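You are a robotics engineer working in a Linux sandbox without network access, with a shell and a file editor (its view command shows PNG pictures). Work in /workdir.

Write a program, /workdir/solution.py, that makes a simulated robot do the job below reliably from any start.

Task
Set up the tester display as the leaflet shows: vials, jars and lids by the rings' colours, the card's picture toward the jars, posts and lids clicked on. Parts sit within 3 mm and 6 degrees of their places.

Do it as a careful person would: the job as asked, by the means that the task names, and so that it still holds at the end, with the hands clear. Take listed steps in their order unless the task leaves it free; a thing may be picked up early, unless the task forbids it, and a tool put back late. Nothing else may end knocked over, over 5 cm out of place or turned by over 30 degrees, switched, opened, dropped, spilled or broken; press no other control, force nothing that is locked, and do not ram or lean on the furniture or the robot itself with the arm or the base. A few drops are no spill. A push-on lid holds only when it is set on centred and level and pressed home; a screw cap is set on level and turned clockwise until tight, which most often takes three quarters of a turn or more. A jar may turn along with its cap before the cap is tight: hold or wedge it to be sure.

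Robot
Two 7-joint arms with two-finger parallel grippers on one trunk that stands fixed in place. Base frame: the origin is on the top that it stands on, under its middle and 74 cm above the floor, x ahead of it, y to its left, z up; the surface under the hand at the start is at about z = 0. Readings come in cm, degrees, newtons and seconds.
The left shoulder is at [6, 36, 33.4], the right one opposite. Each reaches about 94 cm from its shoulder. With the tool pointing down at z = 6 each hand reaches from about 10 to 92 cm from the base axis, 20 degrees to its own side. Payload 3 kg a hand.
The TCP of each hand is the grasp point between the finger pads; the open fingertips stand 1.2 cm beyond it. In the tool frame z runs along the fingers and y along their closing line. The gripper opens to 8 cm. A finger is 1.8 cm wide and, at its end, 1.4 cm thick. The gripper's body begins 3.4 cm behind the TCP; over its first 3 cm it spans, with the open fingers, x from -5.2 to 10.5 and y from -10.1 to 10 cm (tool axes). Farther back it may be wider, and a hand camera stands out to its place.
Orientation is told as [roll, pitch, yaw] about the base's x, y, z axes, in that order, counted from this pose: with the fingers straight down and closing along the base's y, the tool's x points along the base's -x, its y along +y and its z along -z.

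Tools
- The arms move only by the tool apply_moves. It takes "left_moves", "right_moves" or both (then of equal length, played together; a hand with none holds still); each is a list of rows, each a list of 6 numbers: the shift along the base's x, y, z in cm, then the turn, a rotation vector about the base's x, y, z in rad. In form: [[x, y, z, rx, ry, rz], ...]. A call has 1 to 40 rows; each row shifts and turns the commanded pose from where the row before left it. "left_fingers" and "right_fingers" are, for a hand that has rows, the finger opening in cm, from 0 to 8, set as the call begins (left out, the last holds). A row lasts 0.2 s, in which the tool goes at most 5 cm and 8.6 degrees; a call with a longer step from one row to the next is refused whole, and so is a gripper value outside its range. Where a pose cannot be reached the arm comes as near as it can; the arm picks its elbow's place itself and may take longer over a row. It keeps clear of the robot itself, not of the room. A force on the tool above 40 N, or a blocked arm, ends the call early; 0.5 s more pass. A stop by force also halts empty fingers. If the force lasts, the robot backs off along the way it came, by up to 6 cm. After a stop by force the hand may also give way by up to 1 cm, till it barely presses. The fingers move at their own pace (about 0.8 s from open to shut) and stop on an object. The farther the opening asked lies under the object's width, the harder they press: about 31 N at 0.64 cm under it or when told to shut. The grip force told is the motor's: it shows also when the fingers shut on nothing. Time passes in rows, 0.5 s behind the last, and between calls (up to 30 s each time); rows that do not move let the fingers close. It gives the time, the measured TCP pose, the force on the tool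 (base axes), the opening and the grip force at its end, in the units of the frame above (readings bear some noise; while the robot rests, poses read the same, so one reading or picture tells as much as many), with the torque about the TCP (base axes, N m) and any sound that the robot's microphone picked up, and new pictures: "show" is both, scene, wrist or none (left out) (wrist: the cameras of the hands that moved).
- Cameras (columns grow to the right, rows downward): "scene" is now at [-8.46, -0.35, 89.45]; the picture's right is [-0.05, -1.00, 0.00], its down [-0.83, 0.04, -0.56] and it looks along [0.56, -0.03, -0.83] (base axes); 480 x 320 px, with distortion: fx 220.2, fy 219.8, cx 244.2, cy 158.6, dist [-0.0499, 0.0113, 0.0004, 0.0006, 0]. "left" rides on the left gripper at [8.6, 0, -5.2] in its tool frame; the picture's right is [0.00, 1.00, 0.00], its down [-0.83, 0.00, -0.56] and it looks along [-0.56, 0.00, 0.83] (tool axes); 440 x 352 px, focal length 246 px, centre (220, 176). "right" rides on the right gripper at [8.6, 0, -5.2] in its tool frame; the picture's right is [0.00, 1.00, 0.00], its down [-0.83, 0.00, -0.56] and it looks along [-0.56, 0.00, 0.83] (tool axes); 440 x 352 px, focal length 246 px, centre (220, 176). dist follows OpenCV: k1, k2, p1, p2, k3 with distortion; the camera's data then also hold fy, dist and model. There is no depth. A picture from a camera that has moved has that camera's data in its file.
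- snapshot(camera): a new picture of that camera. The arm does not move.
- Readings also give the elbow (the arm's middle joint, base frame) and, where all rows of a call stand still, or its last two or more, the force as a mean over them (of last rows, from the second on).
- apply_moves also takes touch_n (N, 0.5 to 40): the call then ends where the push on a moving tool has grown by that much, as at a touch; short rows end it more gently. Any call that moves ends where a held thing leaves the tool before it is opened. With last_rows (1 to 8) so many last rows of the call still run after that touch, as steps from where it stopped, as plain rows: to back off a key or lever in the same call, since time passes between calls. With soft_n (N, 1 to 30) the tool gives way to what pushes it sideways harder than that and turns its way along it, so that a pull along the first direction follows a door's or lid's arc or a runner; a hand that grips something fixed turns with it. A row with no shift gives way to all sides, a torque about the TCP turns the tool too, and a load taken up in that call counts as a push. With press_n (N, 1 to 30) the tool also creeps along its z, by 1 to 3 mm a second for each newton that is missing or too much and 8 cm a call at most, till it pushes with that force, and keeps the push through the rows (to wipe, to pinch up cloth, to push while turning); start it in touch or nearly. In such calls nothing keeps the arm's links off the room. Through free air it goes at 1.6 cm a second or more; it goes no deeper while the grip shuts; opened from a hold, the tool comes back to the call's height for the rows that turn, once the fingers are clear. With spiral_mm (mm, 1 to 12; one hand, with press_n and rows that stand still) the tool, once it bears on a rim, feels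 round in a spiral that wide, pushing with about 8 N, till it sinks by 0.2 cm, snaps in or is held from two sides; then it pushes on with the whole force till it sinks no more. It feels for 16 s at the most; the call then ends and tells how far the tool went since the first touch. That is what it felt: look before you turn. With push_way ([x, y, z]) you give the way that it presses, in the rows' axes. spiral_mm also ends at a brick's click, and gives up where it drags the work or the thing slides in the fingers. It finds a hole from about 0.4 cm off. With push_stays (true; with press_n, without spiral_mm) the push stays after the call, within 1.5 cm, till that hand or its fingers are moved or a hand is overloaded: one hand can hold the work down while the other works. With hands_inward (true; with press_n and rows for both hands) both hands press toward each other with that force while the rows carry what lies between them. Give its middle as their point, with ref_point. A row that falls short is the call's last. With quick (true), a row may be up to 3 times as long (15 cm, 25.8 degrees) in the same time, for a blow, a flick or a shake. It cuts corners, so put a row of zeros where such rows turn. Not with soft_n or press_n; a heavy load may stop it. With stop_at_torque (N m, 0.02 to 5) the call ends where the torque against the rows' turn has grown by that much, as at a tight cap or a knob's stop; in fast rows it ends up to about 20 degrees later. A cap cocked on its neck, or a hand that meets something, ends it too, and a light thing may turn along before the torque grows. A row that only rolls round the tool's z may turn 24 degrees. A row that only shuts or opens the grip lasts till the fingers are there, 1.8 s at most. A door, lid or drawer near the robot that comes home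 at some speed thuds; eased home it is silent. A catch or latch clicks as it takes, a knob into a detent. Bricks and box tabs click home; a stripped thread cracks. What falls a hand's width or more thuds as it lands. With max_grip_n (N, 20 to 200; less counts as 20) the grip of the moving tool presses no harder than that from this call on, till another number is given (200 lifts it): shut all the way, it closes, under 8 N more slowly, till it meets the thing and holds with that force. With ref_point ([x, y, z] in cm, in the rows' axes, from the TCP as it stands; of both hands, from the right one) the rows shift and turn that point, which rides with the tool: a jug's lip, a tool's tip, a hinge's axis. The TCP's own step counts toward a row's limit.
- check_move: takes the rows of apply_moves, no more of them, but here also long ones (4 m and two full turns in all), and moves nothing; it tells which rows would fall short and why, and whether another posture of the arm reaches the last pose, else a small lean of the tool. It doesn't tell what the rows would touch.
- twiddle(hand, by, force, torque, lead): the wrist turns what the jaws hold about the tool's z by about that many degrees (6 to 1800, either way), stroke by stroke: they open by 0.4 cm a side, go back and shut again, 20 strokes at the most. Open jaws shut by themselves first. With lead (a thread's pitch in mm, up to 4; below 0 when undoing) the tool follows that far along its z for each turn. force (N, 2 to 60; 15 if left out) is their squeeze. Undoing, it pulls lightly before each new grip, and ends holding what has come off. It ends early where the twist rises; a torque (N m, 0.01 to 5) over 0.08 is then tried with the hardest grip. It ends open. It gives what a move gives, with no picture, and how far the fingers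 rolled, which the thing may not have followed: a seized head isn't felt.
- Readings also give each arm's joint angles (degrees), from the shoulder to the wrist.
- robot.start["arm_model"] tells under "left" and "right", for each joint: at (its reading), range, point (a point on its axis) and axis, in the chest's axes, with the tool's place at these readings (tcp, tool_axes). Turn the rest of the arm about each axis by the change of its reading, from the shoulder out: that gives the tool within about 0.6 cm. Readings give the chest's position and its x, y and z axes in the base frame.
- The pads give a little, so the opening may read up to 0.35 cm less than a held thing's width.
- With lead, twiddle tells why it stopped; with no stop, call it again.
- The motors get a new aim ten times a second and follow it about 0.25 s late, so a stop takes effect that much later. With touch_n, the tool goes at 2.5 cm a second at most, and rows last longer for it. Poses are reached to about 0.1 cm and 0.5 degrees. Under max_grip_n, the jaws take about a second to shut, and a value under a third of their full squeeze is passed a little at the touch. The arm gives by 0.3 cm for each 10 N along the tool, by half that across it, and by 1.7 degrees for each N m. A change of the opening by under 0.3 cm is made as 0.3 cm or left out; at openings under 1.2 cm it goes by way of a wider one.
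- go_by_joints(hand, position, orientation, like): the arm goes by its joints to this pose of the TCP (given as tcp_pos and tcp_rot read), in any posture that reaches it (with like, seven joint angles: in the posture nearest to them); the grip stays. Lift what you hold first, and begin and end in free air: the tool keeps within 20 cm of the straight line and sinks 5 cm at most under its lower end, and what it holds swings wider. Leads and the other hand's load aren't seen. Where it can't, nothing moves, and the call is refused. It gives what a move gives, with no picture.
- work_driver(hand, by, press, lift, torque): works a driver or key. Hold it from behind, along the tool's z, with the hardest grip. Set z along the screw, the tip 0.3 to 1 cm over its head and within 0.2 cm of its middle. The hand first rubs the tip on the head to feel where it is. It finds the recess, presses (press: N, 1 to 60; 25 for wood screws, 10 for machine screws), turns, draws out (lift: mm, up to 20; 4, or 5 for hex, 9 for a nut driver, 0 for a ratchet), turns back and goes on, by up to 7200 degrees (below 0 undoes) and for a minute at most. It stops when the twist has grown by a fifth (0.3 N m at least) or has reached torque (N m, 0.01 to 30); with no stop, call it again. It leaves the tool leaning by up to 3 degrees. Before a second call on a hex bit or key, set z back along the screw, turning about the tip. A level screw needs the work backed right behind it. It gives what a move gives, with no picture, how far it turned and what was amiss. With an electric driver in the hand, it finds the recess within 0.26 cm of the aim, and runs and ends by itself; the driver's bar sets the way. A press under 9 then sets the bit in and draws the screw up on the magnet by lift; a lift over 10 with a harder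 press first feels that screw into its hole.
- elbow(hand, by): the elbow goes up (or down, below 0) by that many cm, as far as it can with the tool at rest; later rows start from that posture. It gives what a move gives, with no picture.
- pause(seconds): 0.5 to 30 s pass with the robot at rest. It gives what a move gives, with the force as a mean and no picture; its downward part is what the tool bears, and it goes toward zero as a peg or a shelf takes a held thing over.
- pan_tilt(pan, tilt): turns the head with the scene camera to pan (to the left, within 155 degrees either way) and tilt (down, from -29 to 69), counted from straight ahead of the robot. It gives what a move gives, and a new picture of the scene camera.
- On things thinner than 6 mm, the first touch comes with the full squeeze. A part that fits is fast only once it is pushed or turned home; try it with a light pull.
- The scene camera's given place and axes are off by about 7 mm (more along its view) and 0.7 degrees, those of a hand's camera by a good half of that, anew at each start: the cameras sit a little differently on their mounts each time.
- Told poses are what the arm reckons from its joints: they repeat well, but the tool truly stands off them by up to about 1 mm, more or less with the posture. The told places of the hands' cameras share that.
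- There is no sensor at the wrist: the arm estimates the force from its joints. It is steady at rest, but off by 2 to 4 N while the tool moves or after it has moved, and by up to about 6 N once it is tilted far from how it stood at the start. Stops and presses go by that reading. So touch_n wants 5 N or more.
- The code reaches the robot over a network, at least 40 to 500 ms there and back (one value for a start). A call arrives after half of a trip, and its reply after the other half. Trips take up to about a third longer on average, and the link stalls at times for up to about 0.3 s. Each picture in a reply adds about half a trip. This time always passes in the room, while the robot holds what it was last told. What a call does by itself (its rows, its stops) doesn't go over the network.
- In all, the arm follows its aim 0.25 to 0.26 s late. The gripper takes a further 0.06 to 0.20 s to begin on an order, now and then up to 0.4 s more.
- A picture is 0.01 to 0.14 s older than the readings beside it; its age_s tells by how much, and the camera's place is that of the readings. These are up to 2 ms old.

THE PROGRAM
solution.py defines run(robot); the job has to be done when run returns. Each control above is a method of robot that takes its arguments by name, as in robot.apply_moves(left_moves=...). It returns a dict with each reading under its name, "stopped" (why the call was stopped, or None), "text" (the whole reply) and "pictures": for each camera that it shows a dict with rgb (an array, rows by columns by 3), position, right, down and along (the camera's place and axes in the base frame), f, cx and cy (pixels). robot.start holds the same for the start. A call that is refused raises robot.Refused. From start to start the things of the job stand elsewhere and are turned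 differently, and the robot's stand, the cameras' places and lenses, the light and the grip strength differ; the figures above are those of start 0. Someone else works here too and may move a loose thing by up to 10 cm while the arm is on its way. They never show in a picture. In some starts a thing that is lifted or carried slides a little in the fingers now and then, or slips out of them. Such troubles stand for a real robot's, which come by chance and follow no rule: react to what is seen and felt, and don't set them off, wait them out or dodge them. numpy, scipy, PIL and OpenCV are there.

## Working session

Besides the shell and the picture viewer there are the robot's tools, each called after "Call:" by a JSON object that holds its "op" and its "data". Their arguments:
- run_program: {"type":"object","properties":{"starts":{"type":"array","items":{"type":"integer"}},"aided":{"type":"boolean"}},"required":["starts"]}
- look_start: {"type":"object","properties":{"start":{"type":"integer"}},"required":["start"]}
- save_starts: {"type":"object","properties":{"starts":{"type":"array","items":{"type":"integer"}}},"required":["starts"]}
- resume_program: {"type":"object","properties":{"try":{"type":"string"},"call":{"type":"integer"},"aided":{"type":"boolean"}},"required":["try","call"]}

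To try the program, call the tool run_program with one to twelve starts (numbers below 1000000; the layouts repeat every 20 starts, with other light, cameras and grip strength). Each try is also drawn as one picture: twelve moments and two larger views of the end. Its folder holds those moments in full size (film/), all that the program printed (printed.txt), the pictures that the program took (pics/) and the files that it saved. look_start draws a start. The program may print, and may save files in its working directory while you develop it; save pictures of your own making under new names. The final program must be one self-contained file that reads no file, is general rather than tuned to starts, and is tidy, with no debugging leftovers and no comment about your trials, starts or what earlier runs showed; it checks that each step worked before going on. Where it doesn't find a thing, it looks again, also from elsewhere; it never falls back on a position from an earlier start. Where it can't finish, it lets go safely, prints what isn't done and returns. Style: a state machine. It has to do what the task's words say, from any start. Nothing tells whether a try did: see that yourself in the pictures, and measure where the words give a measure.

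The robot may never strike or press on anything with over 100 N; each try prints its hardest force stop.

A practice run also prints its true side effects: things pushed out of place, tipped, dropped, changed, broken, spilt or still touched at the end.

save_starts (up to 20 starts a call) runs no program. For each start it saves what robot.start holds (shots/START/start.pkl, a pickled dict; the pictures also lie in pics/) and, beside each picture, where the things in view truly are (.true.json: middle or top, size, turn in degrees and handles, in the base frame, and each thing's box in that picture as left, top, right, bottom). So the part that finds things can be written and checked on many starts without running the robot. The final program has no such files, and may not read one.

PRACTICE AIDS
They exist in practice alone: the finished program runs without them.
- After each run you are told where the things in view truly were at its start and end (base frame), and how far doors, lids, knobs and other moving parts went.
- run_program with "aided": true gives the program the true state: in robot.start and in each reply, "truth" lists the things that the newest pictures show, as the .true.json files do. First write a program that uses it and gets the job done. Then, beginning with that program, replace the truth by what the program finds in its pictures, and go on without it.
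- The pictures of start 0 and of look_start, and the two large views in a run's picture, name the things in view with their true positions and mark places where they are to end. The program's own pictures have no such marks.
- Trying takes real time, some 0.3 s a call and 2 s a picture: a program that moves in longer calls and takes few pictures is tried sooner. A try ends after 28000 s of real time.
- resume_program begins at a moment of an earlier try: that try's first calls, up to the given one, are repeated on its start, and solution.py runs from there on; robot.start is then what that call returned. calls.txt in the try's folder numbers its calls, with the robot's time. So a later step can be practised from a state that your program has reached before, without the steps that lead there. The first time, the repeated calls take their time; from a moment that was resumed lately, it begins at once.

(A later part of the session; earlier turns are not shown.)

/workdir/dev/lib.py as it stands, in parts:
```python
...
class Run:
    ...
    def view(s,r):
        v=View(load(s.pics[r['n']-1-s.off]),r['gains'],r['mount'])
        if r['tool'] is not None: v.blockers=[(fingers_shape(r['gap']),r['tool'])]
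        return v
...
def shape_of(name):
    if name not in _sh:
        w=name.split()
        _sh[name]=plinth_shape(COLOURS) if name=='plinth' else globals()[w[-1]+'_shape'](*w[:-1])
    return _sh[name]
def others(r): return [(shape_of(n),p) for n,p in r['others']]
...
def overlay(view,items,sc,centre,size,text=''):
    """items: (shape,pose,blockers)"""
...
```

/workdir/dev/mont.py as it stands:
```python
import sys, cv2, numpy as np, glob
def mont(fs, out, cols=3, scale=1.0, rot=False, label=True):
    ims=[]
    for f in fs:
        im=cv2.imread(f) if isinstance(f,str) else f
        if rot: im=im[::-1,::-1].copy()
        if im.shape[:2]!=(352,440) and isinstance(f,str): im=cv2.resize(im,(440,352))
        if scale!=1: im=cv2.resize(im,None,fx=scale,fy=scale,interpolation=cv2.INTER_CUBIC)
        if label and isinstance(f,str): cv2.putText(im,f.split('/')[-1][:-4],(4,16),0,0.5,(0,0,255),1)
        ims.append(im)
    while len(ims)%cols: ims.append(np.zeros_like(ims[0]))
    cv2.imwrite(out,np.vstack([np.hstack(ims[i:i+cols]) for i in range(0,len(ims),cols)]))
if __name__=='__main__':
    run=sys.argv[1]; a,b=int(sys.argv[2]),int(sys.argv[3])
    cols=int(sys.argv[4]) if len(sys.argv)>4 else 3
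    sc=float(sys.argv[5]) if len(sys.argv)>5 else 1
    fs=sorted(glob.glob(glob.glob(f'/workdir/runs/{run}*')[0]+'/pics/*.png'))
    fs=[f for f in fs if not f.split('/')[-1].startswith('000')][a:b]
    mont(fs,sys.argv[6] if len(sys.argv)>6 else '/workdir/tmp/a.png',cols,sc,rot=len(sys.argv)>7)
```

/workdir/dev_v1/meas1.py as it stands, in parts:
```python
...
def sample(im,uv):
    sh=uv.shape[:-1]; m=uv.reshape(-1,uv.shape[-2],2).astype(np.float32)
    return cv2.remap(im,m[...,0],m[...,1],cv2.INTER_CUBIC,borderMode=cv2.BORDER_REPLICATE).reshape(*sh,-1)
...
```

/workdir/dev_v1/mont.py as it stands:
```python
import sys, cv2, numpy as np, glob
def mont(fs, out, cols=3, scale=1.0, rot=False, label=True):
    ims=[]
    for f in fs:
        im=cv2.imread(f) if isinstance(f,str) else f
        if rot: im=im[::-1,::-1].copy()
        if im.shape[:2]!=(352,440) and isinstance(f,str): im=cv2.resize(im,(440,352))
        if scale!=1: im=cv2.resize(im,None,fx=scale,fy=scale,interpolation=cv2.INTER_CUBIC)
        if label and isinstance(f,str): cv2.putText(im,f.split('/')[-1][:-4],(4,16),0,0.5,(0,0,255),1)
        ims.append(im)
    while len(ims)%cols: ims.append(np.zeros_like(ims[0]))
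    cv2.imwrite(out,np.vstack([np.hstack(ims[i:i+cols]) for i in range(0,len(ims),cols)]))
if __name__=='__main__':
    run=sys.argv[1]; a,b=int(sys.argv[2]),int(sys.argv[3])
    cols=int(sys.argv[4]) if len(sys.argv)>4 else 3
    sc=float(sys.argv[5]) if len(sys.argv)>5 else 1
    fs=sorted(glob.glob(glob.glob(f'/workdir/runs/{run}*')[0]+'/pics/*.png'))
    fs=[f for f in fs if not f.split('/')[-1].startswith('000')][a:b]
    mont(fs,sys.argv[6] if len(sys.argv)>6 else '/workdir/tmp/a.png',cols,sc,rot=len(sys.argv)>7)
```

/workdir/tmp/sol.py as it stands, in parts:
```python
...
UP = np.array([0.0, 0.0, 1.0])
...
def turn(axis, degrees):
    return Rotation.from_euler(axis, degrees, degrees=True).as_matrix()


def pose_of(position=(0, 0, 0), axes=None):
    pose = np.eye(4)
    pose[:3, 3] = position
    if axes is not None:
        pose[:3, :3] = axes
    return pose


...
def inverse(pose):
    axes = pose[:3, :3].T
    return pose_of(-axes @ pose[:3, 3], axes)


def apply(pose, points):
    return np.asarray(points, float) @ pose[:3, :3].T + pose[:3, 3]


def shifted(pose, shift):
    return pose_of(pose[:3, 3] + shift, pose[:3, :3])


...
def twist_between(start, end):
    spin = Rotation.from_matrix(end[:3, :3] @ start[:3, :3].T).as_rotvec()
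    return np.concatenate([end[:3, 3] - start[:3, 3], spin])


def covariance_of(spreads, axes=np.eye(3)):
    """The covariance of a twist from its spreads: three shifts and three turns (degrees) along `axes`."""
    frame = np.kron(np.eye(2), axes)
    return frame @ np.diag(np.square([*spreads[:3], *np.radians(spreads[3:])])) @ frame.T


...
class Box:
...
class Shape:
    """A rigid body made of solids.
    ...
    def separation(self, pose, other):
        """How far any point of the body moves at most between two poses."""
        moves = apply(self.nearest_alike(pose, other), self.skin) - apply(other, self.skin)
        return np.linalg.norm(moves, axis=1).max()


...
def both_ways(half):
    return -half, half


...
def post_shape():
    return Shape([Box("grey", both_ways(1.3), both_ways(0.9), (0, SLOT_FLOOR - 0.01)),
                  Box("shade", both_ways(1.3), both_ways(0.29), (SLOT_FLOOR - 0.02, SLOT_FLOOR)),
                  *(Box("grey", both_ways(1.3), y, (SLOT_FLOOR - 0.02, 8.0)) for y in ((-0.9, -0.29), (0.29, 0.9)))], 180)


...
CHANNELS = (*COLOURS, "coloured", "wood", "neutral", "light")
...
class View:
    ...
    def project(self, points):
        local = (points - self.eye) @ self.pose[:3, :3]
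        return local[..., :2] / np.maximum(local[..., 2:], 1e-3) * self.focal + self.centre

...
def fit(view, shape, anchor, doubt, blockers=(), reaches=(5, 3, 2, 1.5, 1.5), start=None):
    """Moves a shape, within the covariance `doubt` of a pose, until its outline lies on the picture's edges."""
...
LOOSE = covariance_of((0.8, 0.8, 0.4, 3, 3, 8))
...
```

```bash
cd /workdir/dev; python3 - <<'EOF'
from lib import *
ims=[]
for run in ('027_start46','027_start48','027_start57','027_start41'):
    R=Run(run)
    c=[]
    for r in R.rec:
        if r['thing']=='post' and r['v']>.8 and r['kind']=='match' and r['tool'] is not None:
            eye=apply(r['tool'],(8.6,0,-5.2)); e=apply(inverse(r['pose']),eye)-(0,0,7)
            c.append((np.linalg.norm(e),e,r))
    c.sort(key=lambda x:x[0])
    for d,e,r in c[:1]+[x for x in c if abs(x[1][1])>.4*x[0]][:1]:
        v=R.view(r); m=v.project(apply(r['pose'],(0,0,6.3)))
        sc=min(10,d*0.45)
        ims.append(overlay(v,[(shape_of('post'),r['pose'],others(r))],sc,m,(420,520),f"{r['n']} q{r['q']:.2f} {e.round(0)}"))
mont(ims[:6],'/workdir/tmp/a.png',3)
EOF
```

```text
(no output)
```

View /workdir/tmp/a.png

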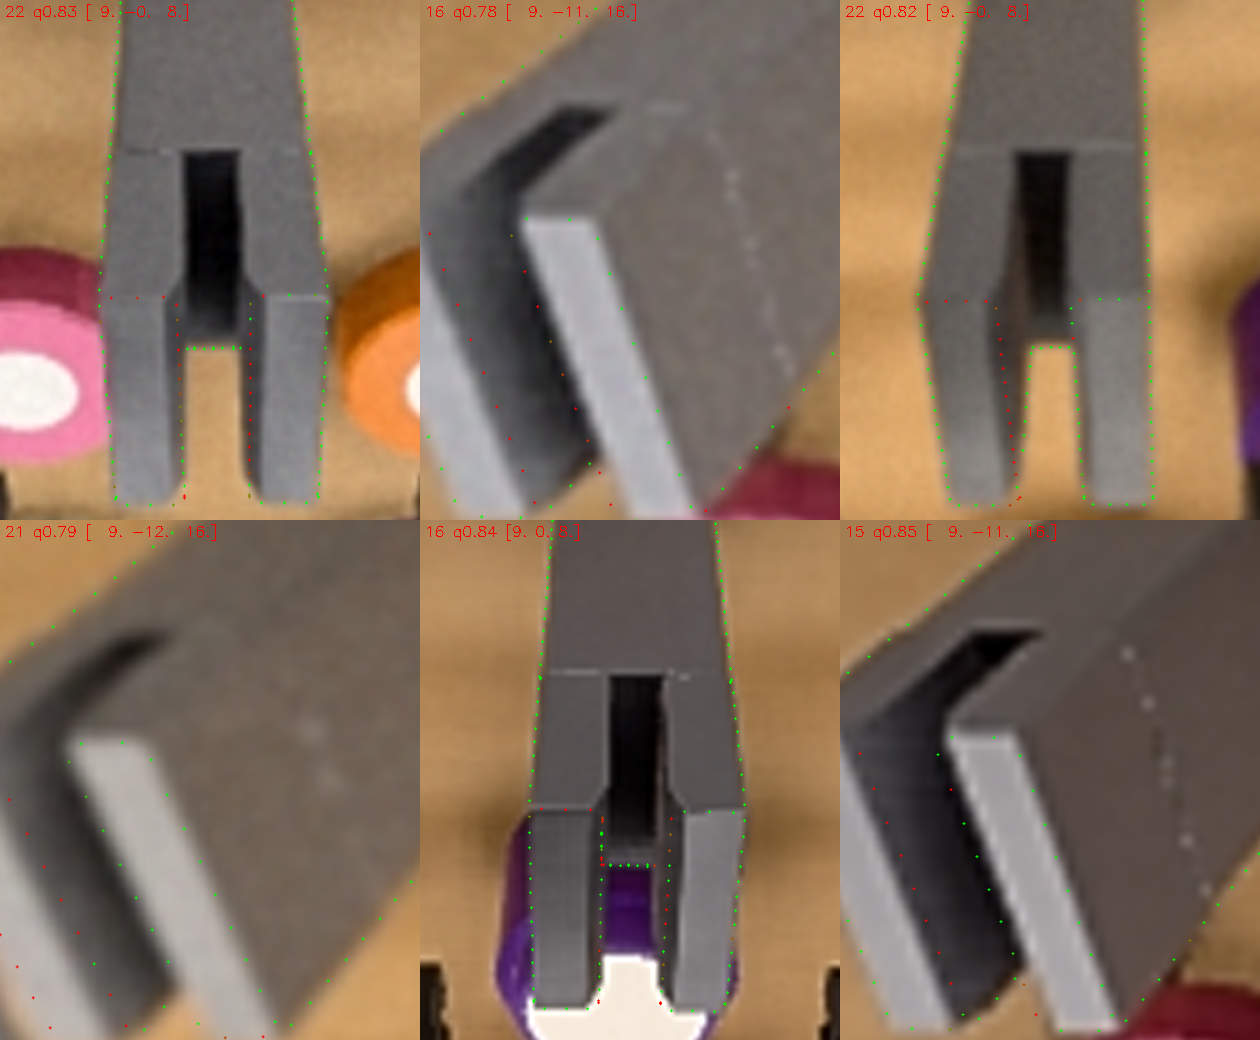

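```bash
cd /workdir/dev; cat p1_geom.py | sed -n 75,251p
```

```text
def wrap(angle, period=360.0):
    return (angle + period / 2) % period - period / 2


def unit(vectors):
    vectors = np.asarray(vectors, float)
    return vectors / np.maximum(np.linalg.norm(vectors, axis=-1, keepdims=True), 1e-9)


def tool_axes(heading, lean=0.0):
    """Fingers down, the camera looking toward `heading`, the hand leaning to the camera's side."""
    return turn("z", heading) @ turn("y", -lean) @ TOOL_DOWN


# ----------------------------------------------------------------------------------- solids


class Box:
    def __init__(self, paint, x, y, z):
        self.paint = paint
        self.low, self.high = np.array([x, y, z], float).T
        self.middle, self.half = (self.low + self.high) / 2, (self.high - self.low) / 2

    def hit(self, eye, rays):
        """How far along each ray the solid is met (inf if not), and the axis of the face met."""
        safe = np.where(np.abs(rays) < 1e-9, 1e-9, rays)
        first, second = (self.low - eye) / safe, (self.high - eye) / safe
        entries = np.minimum(first, second)
        near, far = entries.max(axis=1), np.maximum(first, second).min(axis=1)
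        return np.where((near < far) & (near > 0), near, np.inf), entries.argmax(axis=1)

    def distance(self, points):
        beyond = np.abs(points - self.middle) - self.half
        return np.linalg.norm(np.maximum(beyond, 0), axis=-1) + np.minimum(beyond.max(axis=-1), 0)

    def edges(self, eye, spacing):
        """Points along the lines that may show in a picture, and the lines' directions."""
        points, tangents = [], []
        for axis in range(3):
            along = spread(self.half[axis], spacing)
            for first in (-1, 1):
                for second in (-1, 1):
                    corner = self.middle + np.roll([0, first, second], axis) * self.half
                    points.append(corner + np.outer(along, np.eye(3)[axis]))
                    tangents.append(np.tile(np.eye(3)[axis], (len(along), 1)))
        return np.vstack(points), np.vstack(tangents)


class Tube:
    """An upright cylinder, hollow if it has a bore."""

    def __init__(self, paint, radius, z, bore=0.0, at=(0.0, 0.0)):
        self.paint, self.radius, self.bore = paint, radius, bore
        self.low, self.high = np.array([*np.subtract(at, radius), z[0]]), np.array([*np.add(at, radius), z[1]])
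        self.middle, self.half = (self.low + self.high) / 2, (self.high - self.low) / 2

    def hit(self, eye, rays):
        eye = eye - self.middle
        square = np.maximum((rays[:, :2] ** 2).sum(axis=1), 1e-12)
        closest = -(rays[:, :2] @ eye[:2]) / square
        miss = eye[:2] @ eye[:2] - square * closest ** 2
        hits = []
        for radius, side in ((self.radius, -1), (self.bore, 1)):
            reach = closest + side * np.sqrt(np.maximum(radius ** 2 - miss, 0) / square)
            met = (miss < radius ** 2 - 1e-9) & (np.abs(eye[2] + reach * rays[:, 2]) <= self.half[2])
            hits.append(np.where(met & (reach > 0), reach, np.inf))
        rise = np.where(np.abs(rays[:, 2]) < 1e-9, 1e-9, rays[:, 2])
        reach = (-np.sign(rise) * self.half[2] - eye[2]) / rise
        off = np.linalg.norm(eye[:2] + reach[:, None] * rays[:, :2], axis=1)
        hits.append(np.where((off <= self.radius) & (off >= self.bore) & (reach > 0), reach, np.inf))
        return np.min(hits, axis=0), np.where(np.argmin(hits, axis=0) == 2, 2, 0)

    def distance(self, points):
        offset = points - self.middle
        beyond = np.stack([np.linalg.norm(offset[..., :2], axis=-1) - self.radius,
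                           np.abs(offset[..., 2]) - self.half[2]], axis=-1)
        return np.linalg.norm(np.maximum(beyond, 0), axis=-1) + np.minimum(beyond.max(axis=-1), 0)

    def edges(self, eye, spacing):
        points, tangents = [], []
        for radius in (self.radius, self.bore) if self.bore else (self.radius,):
            angle = np.linspace(0, 2 * np.pi, max(10, int(2 * np.pi * radius / spacing)), endpoint=False)
            outward = np.stack([np.cos(angle), np.sin(angle), 0 * angle], axis=1)
            for side in (-1, 1):
                points.append(self.middle + radius * outward + side * self.half[2] * UP)
                tangents.append(np.cross(UP, outward))
        toward = (eye - self.middle)[:2]
        if np.hypot(*toward) > self.radius:
            along = spread(self.half[2], spacing)
            for side in (-1, 1):
                angle = np.arctan2(toward[1], toward[0]) + side * np.arccos(self.radius / np.hypot(*toward))
                flank = self.middle + self.radius * np.array([np.cos(angle), np.sin(angle), 0])
                points.append(flank + np.outer(along, UP))
                tangents.append(np.tile(UP, (len(along), 1)))
        return np.vstack(points), np.vstack(tangents)


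class Slanted:
    """A solid that is set at a pose of its own within its body."""

    def __init__(self, solid, pose):
        self.solid, self.pose, self.back, self.paint = solid, pose, inverse(pose), solid.paint

    def hit(self, eye, rays):
        return self.solid.hit(apply(self.back, eye), rays @ self.pose[:3, :3])

    def distance(self, points):
        return self.solid.distance(apply(self.back, points))

    def edges(self, eye, spacing):
        points, tangents = self.solid.edges(apply(self.back, eye), spacing)
        return apply(self.pose, points), tangents @ self.pose[:3, :3].T


def spread(half, spacing):
    count = max(1, int(round(2 * half / spacing)))
    return ((np.arange(count) + 0.5) / count * 2 - 1) * half


class Shape:
    """A rigid body made of solids.

    `symmetry` is the turn about z that maps it onto itself (0: any).
    """

    def __init__(self, solids, symmetry=360):
        self.solids, self.symmetry = solids, symmetry
        self.skin = self.edges(np.array([50.0, 0, 0]), 0.5)[0]
        self.middle = (self.skin.min(axis=0) + self.skin.max(axis=0)) / 2
        self.half = self.skin.max(axis=0) - self.middle
        self.radius = np.linalg.norm(self.half)
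        self.templates = {}

    @cached_property
    def core(self):
        """The first solid alone: the one on which other things rest."""
        return Shape(self.solids[:1], min(self.symmetry, 180))

    def edges(self, eye, spacing):
        points, tangents = zip(*(solid.edges(eye, spacing) for solid in self.solids))
        return np.vstack(points), np.vstack(tangents)

    def cast(self, eye, rays):
        """Per ray: how far the body is, which solid is met (-1: none), and the axis of the face met."""
        reach, face = np.array([solid.hit(eye, rays) for solid in self.solids]).transpose(1, 0, 2)
        index, each = reach.argmin(axis=0), np.arange(len(rays))
        return reach[index, each], np.where(np.isfinite(reach[index, each]), index, -1), face[index, each]

    def distance(self, points):
        return min(solid.distance(points).min() for solid in self.solids)

    def nearest_alike(self, pose, other):
        """Of the poses that look just like `pose`, the one that is nearest to `other`."""
        axes = pose[:3, :3].T @ other[:3, :3]
        spin = np.degrees(np.arctan2(axes[1, 0] - axes[0, 1], axes[0, 0] + axes[1, 1]))
        return pose @ upright(0, 0, 0, spin - wrap(spin, self.symmetry) if self.symmetry else spin)

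    def separation(self, pose, other):
        """How far any point of the body moves at most between two poses."""
        moves = apply(self.nearest_alike(pose, other), self.skin) - apply(other, self.skin)
        return np.linalg.norm(moves, axis=1).max()


def gap_between(shape, pose, other, other_pose, enough=4.0):
    """The clearance between two bodies, exact only where it is less than `enough`."""
    gap = enough
    for first, second, relative in ((shape, other, inverse(other_pose) @ pose),
                                    (other, shape, inverse(pose) @ other_pose)):
        if np.linalg.norm(apply(relative, first.middle) - second.middle) > first.radius + second.radius + enough:
            break
        points = apply(relative, first.skin)
        points = points[np.all(np.abs(points - second.middle) < second.half + enough, axis=1)]
        if len(points):
            gap = min(gap, second.distance(points))
    return gap
```

```bash
cd /workdir/dev; cat > t_post2.py <<'EOF'
from lib import *
import sol,random
random.seed(1)
def data():
    H,S=[],[]
    for d in sorted(glob.glob('/workdir/runs/0[12]*')):
        run=d.split('/')[-1]
        if run[:3] not in ('017','020','023','027') or run in ('027_start47',) or not os.path.exists(d+'/rec.pkl'): continue
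        R=Run(d)
        h=[r for r in R.rec if r['thing']=='post' and r['kind']=='held' and r['state']=='align']
        if run=='027_start42': h=h[:2]
        for r in h[::2][:2]: H.append((run,R.view(r),r))
        s=[r for r in R.rec if r['thing']=='post' and r['kind']=='match' and r['q']>.55 and r['v']>.7 and r['state'] in('approach','verify')]
        for r in random.sample(s,min(3,len(s))): S.append((run,R.view(r),r))
    return H,S
H,S=data(); print(len(H),len(S))
def model(slot=.24,mouth=.39,knee=7.75,top=8.0,floor=6.2,line=True,hx=1.3,hy=.9):
    so=[Box("grey", both_ways(hx), both_ways(hy), (0, floor - 0.01)), Box("shade", both_ways(hx-.005), both_ways(slot), (floor - 0.02, floor))]
    for s in (-1,1):
        y=lambda a,b: sorted((s*a,s*b))
        so+=[Box("grey", both_ways(hx), y(slot+.005,hy), (floor-.02,knee-.01)), Box("grey", both_ways(hx), y(mouth,hy), (knee-.02,top))]
        if line: so+=[Box("shade", both_ways(hx-.005), y(slot,mouth), (floor,knee))]
    return Shape(so,180)
def ev(sh):
    qs=[];ds=[]
    for run,v,r in H:
        doubt=covariance_of((0.3, 0.1, 0.4, 0.6, 4, 0.6), r['tool'][:3, :3])
        m=fit(v,sh,r['pose'],doubt,others(r)); qs.append(m.quality)
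        ds.append(np.kron(np.eye(2),r['tool'][:3,:3].T)@twist_between(r['pose'],m.pose)*[1,1,1,57,57,57])
    q2=[fit(v,sh,r['pose'],LOOSE,others(r)).quality for run,v,r in S]
    return f'held {np.mean(qs):.3f} min {np.min(qs):.2f} d {np.mean(ds,0)} | stand {np.mean(q2):.3f} min {np.min(q2):.2f}'
if __name__=='__main__':
    print('old',ev(post_shape()))
    for k in [{},dict(line=False),dict(slot=.22),dict(slot=.26),dict(mouth=.36),dict(mouth=.43),dict(knee=7.65),dict(knee=7.85),dict(top=7.95),dict(top=8.05),dict(floor=6.15),dict(floor=6.25),dict(hx=1.27),dict(hx=1.33)]:
        print(k,ev(model(**k)),flush=True)
EOF
python3 t_post2.py
```

```text
46 72
old held 0.750 min 0.64 d [ 0.    0.   -0.01 -0.   -0.01 -0.02] | stand 0.826 min 0.58
{} held 0.721 min 0.59 d [ 0.01 -0.   -0.02 -0.01  0.02  0.03] | stand 0.924 min 0.75
{'line': False} held 0.702 min 0.55 d [ 0.01  0.   -0.01  0.    0.1   0.01] | stand 0.841 min 0.30
{'slot': 0.22} held 0.711 min 0.55 d [ 0.01 -0.   -0.01 -0.02  0.03  0.08] | stand 0.913 min 0.73
{'slot': 0.26} held 0.718 min 0.58 d [ 0.01 -0.   -0.01  0.01  0.08 -0.01] | stand 0.924 min 0.78
{'mouth': 0.36} held 0.712 min 0.57 d [ 0.01  0.   -0.02 -0.02 -0.02  0.02] | stand 0.851 min 0.68
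{'mouth': 0.43} held 0.743 min 0.59 d [ 0.01 -0.   -0.02 -0.01  0.01  0.03] | stand 0.912 min 0.76
{'knee': 7.65} held 0.720 min 0.51 d [ 0.01 -0.   -0.02 -0.01  0.02  0.03] | stand 0.915 min 0.78
{'knee': 7.85} held 0.712 min 0.57 d [ 0.01  0.   -0.02 -0.03  0.    0.05] | stand 0.912 min 0.58
{'top': 7.95} held 0.714 min 0.53 d [ 0.02 -0.   -0.02 -0.02  0.04  0.04] | stand 0.921 min 0.76
{'top': 8.05} held 0.733 min 0.59 d [ 0.01 -0.   -0.02 -0.01  0.    0.02] | stand 0.918 min 0.78
{'floor': 6.15} held 0.715 min 0.57 d [ 0.04 -0.   -0.06 -0.01  0.33  0.02] | stand 0.919 min 0.74
{'floor': 6.25} held 0.722 min 0.55 d [-0.01  0.    0.02 -0.02 -0.2   0.01] | stand 0.920 min 0.78
{'hx': 1.27} held 0.715 min 0.56 d [ 0.06  0.   -0.05 -0.02  0.2   0.03] | stand 0.916 min 0.75
{'hx': 1.33} held 0.723 min 0.53 d [-0.04 -0.    0.01 -0.02 -0.18  0.04] | stand 0.919 min 0.77
```

```bash
cd /workdir/dev; cat > d15.py <<'EOF'
from t_post2 import *
sh=model(mouth=.41)
ims=[]
for run,v,r in H[::6][:8]:
    doubt=covariance_of((0.3, 0.1, 0.4, 0.6, 4, 0.6), r['tool'][:3, :3])
    m=fit(v,sh,r['pose'],doubt,others(r))
    ims.append(overlay(v,[(sh,m.pose,others(r))],3,(220,250),(320,620),f'{run[4:]} {m.quality:.2f}'))
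mont(ims,'/workdir/tmp/a.png',4)
EOF
python3 d15.py
```

```text
46 72
```

View /workdir/tmp/a.png

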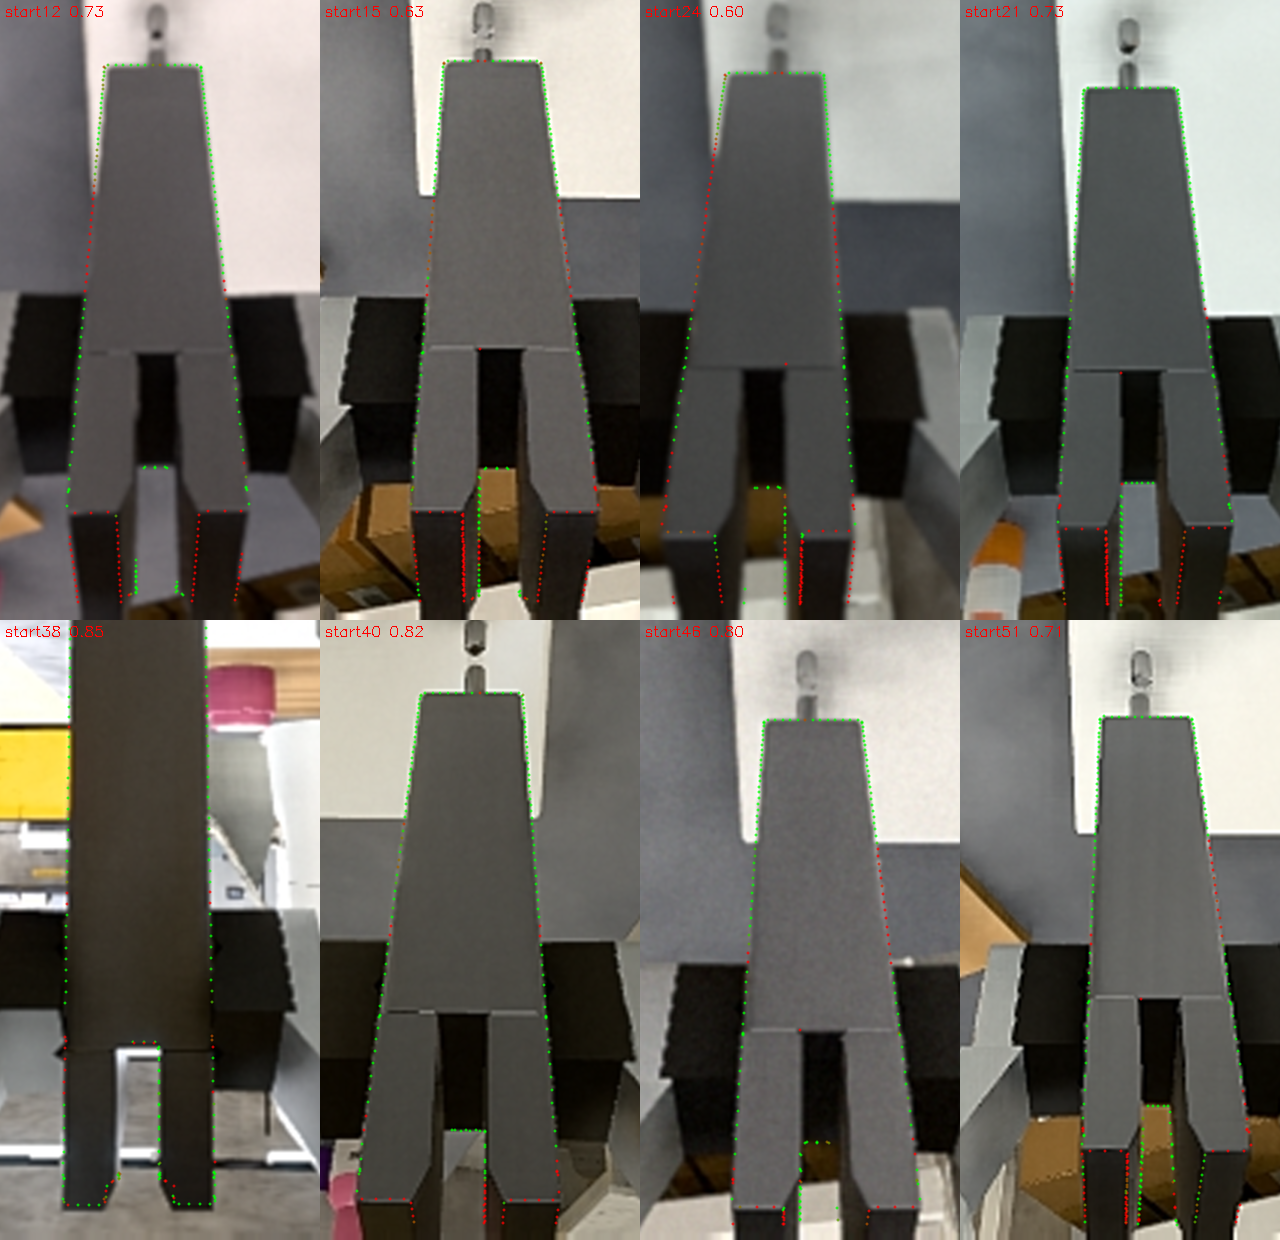

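```bash
cd /workdir/dev; cat > t_post3.py <<'EOF'
from t_post2 import *
import t_post2
L={'shade':(-0.6,-0.6)}
def look(paint):
    lights = {"white": (0.3, 1.0), "grey": (-0.5, 0.3), "black": (-1.3, -1.3), "steel": (0.2, 0.2), "wood": (-0.5, 0.3), **L}.get(paint, (0.0, 0.0))
    blends = {None: {"wood": 0.4, "neutral": 0.6}, "print": {"teal": 0.45, "neutral": 0.55}, "pale": {"teal": 0.22, "wood": 0.2, "neutral": 0.58}}
    shares = blends.get(paint, {paint if paint in CHANNELS else "neutral": 1.0})
    return [[shares.get(channel, 0.0) for channel in CHANNELS[:-1]] + [light] for light in lights]
sol.look_of=look
def model2(slot=.245,mouth=.41,knee=7.75,top=8.0,floor=6.2,cap=None,wall='shade'):
    so=[Box("grey", both_ways(1.3), both_ways(.9), (0, floor - 0.01)), Box("shade", both_ways(1.295), both_ways(slot), (floor - 0.02, floor))]
    for s in (-1,1):
        y=lambda a,b: sorted((s*a,s*b))
        so+=[Box("grey", both_ways(1.3), y(slot+.005,.9), (floor-.02,knee-.01)), Box("grey", both_ways(1.3), y(mouth,.9), (knee-.02,top-.005*bool(cap)))]
        so+=[Box(wall, both_ways(1.295), y(slot,mouth), (floor,knee))]
        if cap: so+=[Box(cap, both_ways(1.295), y(mouth+.003,.897), (top-.01,top))]
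    return Shape(so,180)
if __name__=='__main__':
  for sh,wl in (((-.6,-.6),(-.6,-.6)),((-1.3,-1.3),(-1.3,-1.3)),((-1.0,-1.0),(-1.0,-1.0)),((-1.3,-1.3),(-.9,-.9))):
    L['shade']=sh; L['wall']=wl
    for cap in (None,'shade'):
        print(sh,wl,cap,ev(model2(cap=cap,wall='wall')),flush=True)
EOF
python3 t_post3.py
```

```text
46 72
(-0.6, -0.6) (-0.6, -0.6) None held 0.731 min 0.59 d [ 0.02  0.   -0.02 -0.    0.07 -0.01] | stand 0.927 min 0.79
(-0.6, -0.6) (-0.6, -0.6) shade held 0.809 min 0.64 d [ 0.03  0.   -0.04 -0.01  0.11 -0.01] | stand 0.760 min 0.24
(-1.3, -1.3) (-1.3, -1.3) None held 0.747 min 0.37 d [ 0.02 -0.   -0.04 -0.    0.03 -0.  ] | stand 0.886 min 0.60
(-1.3, -1.3) (-1.3, -1.3) shade held 0.813 min 0.63 d [ 0.04  0.   -0.06 -0.02  0.02 -0.05] | stand 0.647 min 0.23
(-1.0, -1.0) (-1.0, -1.0) None held 0.733 min 0.58 d [ 0.02  0.   -0.03 -0.01  0.05 -0.03] | stand 0.908 min 0.72
(-1.0, -1.0) (-1.0, -1.0) shade held 0.816 min 0.73 d [ 0.04  0.   -0.05 -0.02  0.03 -0.03] | stand 0.692 min 0.21
(-1.3, -1.3) (-0.9, -0.9) None held 0.755 min 0.65 d [ 0.02  0.   -0.03 -0.    0.08 -0.04] | stand 0.899 min 0.68
(-1.3, -1.3) (-0.9, -0.9) shade held 0.823 min 0.69 d [ 0.04  0.   -0.06 -0.02  0.02 -0.07] | stand 0.612 min 0.23
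```

```bash
cd /workdir/dev; cat > t_post4.py <<'EOF'
from t_post3 import *
def model3(floorp,wall,cap,slot=.245,mouth=.41,knee=7.75,top=8.0,floor=6.2,side='grey'):
    so=[Box(side, both_ways(1.3), both_ways(.9), (0, floor - 0.01)), Box(floorp, both_ways(1.295), both_ways(slot), (floor - 0.02, floor))]
    for s in (-1,1):
        y=lambda a,b: sorted((s*a,s*b))
        so+=[Box(side, both_ways(1.3), y(slot+.005,.9), (floor-.02,knee-.01)), Box(side, both_ways(1.3), y(mouth,.9), (knee-.02,top-.005))]
        so+=[Box(wall, both_ways(1.295), y(slot,mouth), (floor,knee))]
        so+=[Box(cap, both_ways(1.295), y(mouth+.003,.897), (top-.01,top))]
    return Shape(so,180)
def ev2(sh):
    qt,qf=[],[]
    for run,v,r in H[::2]:
        T=r['tool']; doubt=covariance_of((0.3, 0.1, 0.4, 0.6, 4, 0.6), T[:3, :3])
        m=fit(v,sh,r['pose'],doubt,others(r)) 
        if run=='027_start42': m=fit(v,sh,T@inverse(H[[h[0] for h in H].index(run)][2]['tool'])@H[[h[0] for h in H].index(run)][2]['pose'],doubt,others(r))
        starts=[T @ pose_of((x, 0, 0), turn("y", swing)) @ inverse(T) @ shifted(m.pose, -drop * UP) for x in (0,-.4,.4) for drop in (0,.9,1.8) for swing in (0,-10,10)]
        ms=[fit(v,sh,p,doubt,others(r),(8,5,3,2,1.5)) for p in starts]
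        qt.append(m.quality); qf.append(max([0]+[x.quality for x in ms if sh.separation(x.pose,m.pose)>.5]))
    qt,qf=np.array(qt),np.array(qf)
    return f'true {qt.mean():.2f} min {qt.min():.2f} false {qf.mean():.2f} max {qf.max():.2f} margin {np.sort(qt-qf)[:4]}'
L['shade']=(-.6,-.6)
print('old',ev2(post_shape()),flush=True)
for a in (('shade','shade','shade'),('black','black','black'),('black','shade','black'),('black','shade','shade')):
    print(a,ev2(model3(*a)),flush=True)
EOF
python3 t_post4.py
```

```text
46 72
old true 0.75 min 0.64 false 0.52 max 0.69 margin [0.06 0.09 0.1  0.12]
('shade', 'shade', 'shade') true 0.83 min 0.67 false 0.45 max 0.73 margin [0.1  0.16 0.19 0.2 ]
('black', 'black', 'black') true 0.83 min 0.75 false 0.29 max 0.73 margin [0.13 0.18 0.21 0.46]
('black', 'shade', 'black') true 0.82 min 0.75 false 0.30 max 0.73 margin [0.09 0.11 0.21 0.27]
('black', 'shade', 'shade') true 0.82 min 0.76 false 0.40 max 0.74 margin [0.1  0.15 0.16 0.17]
```

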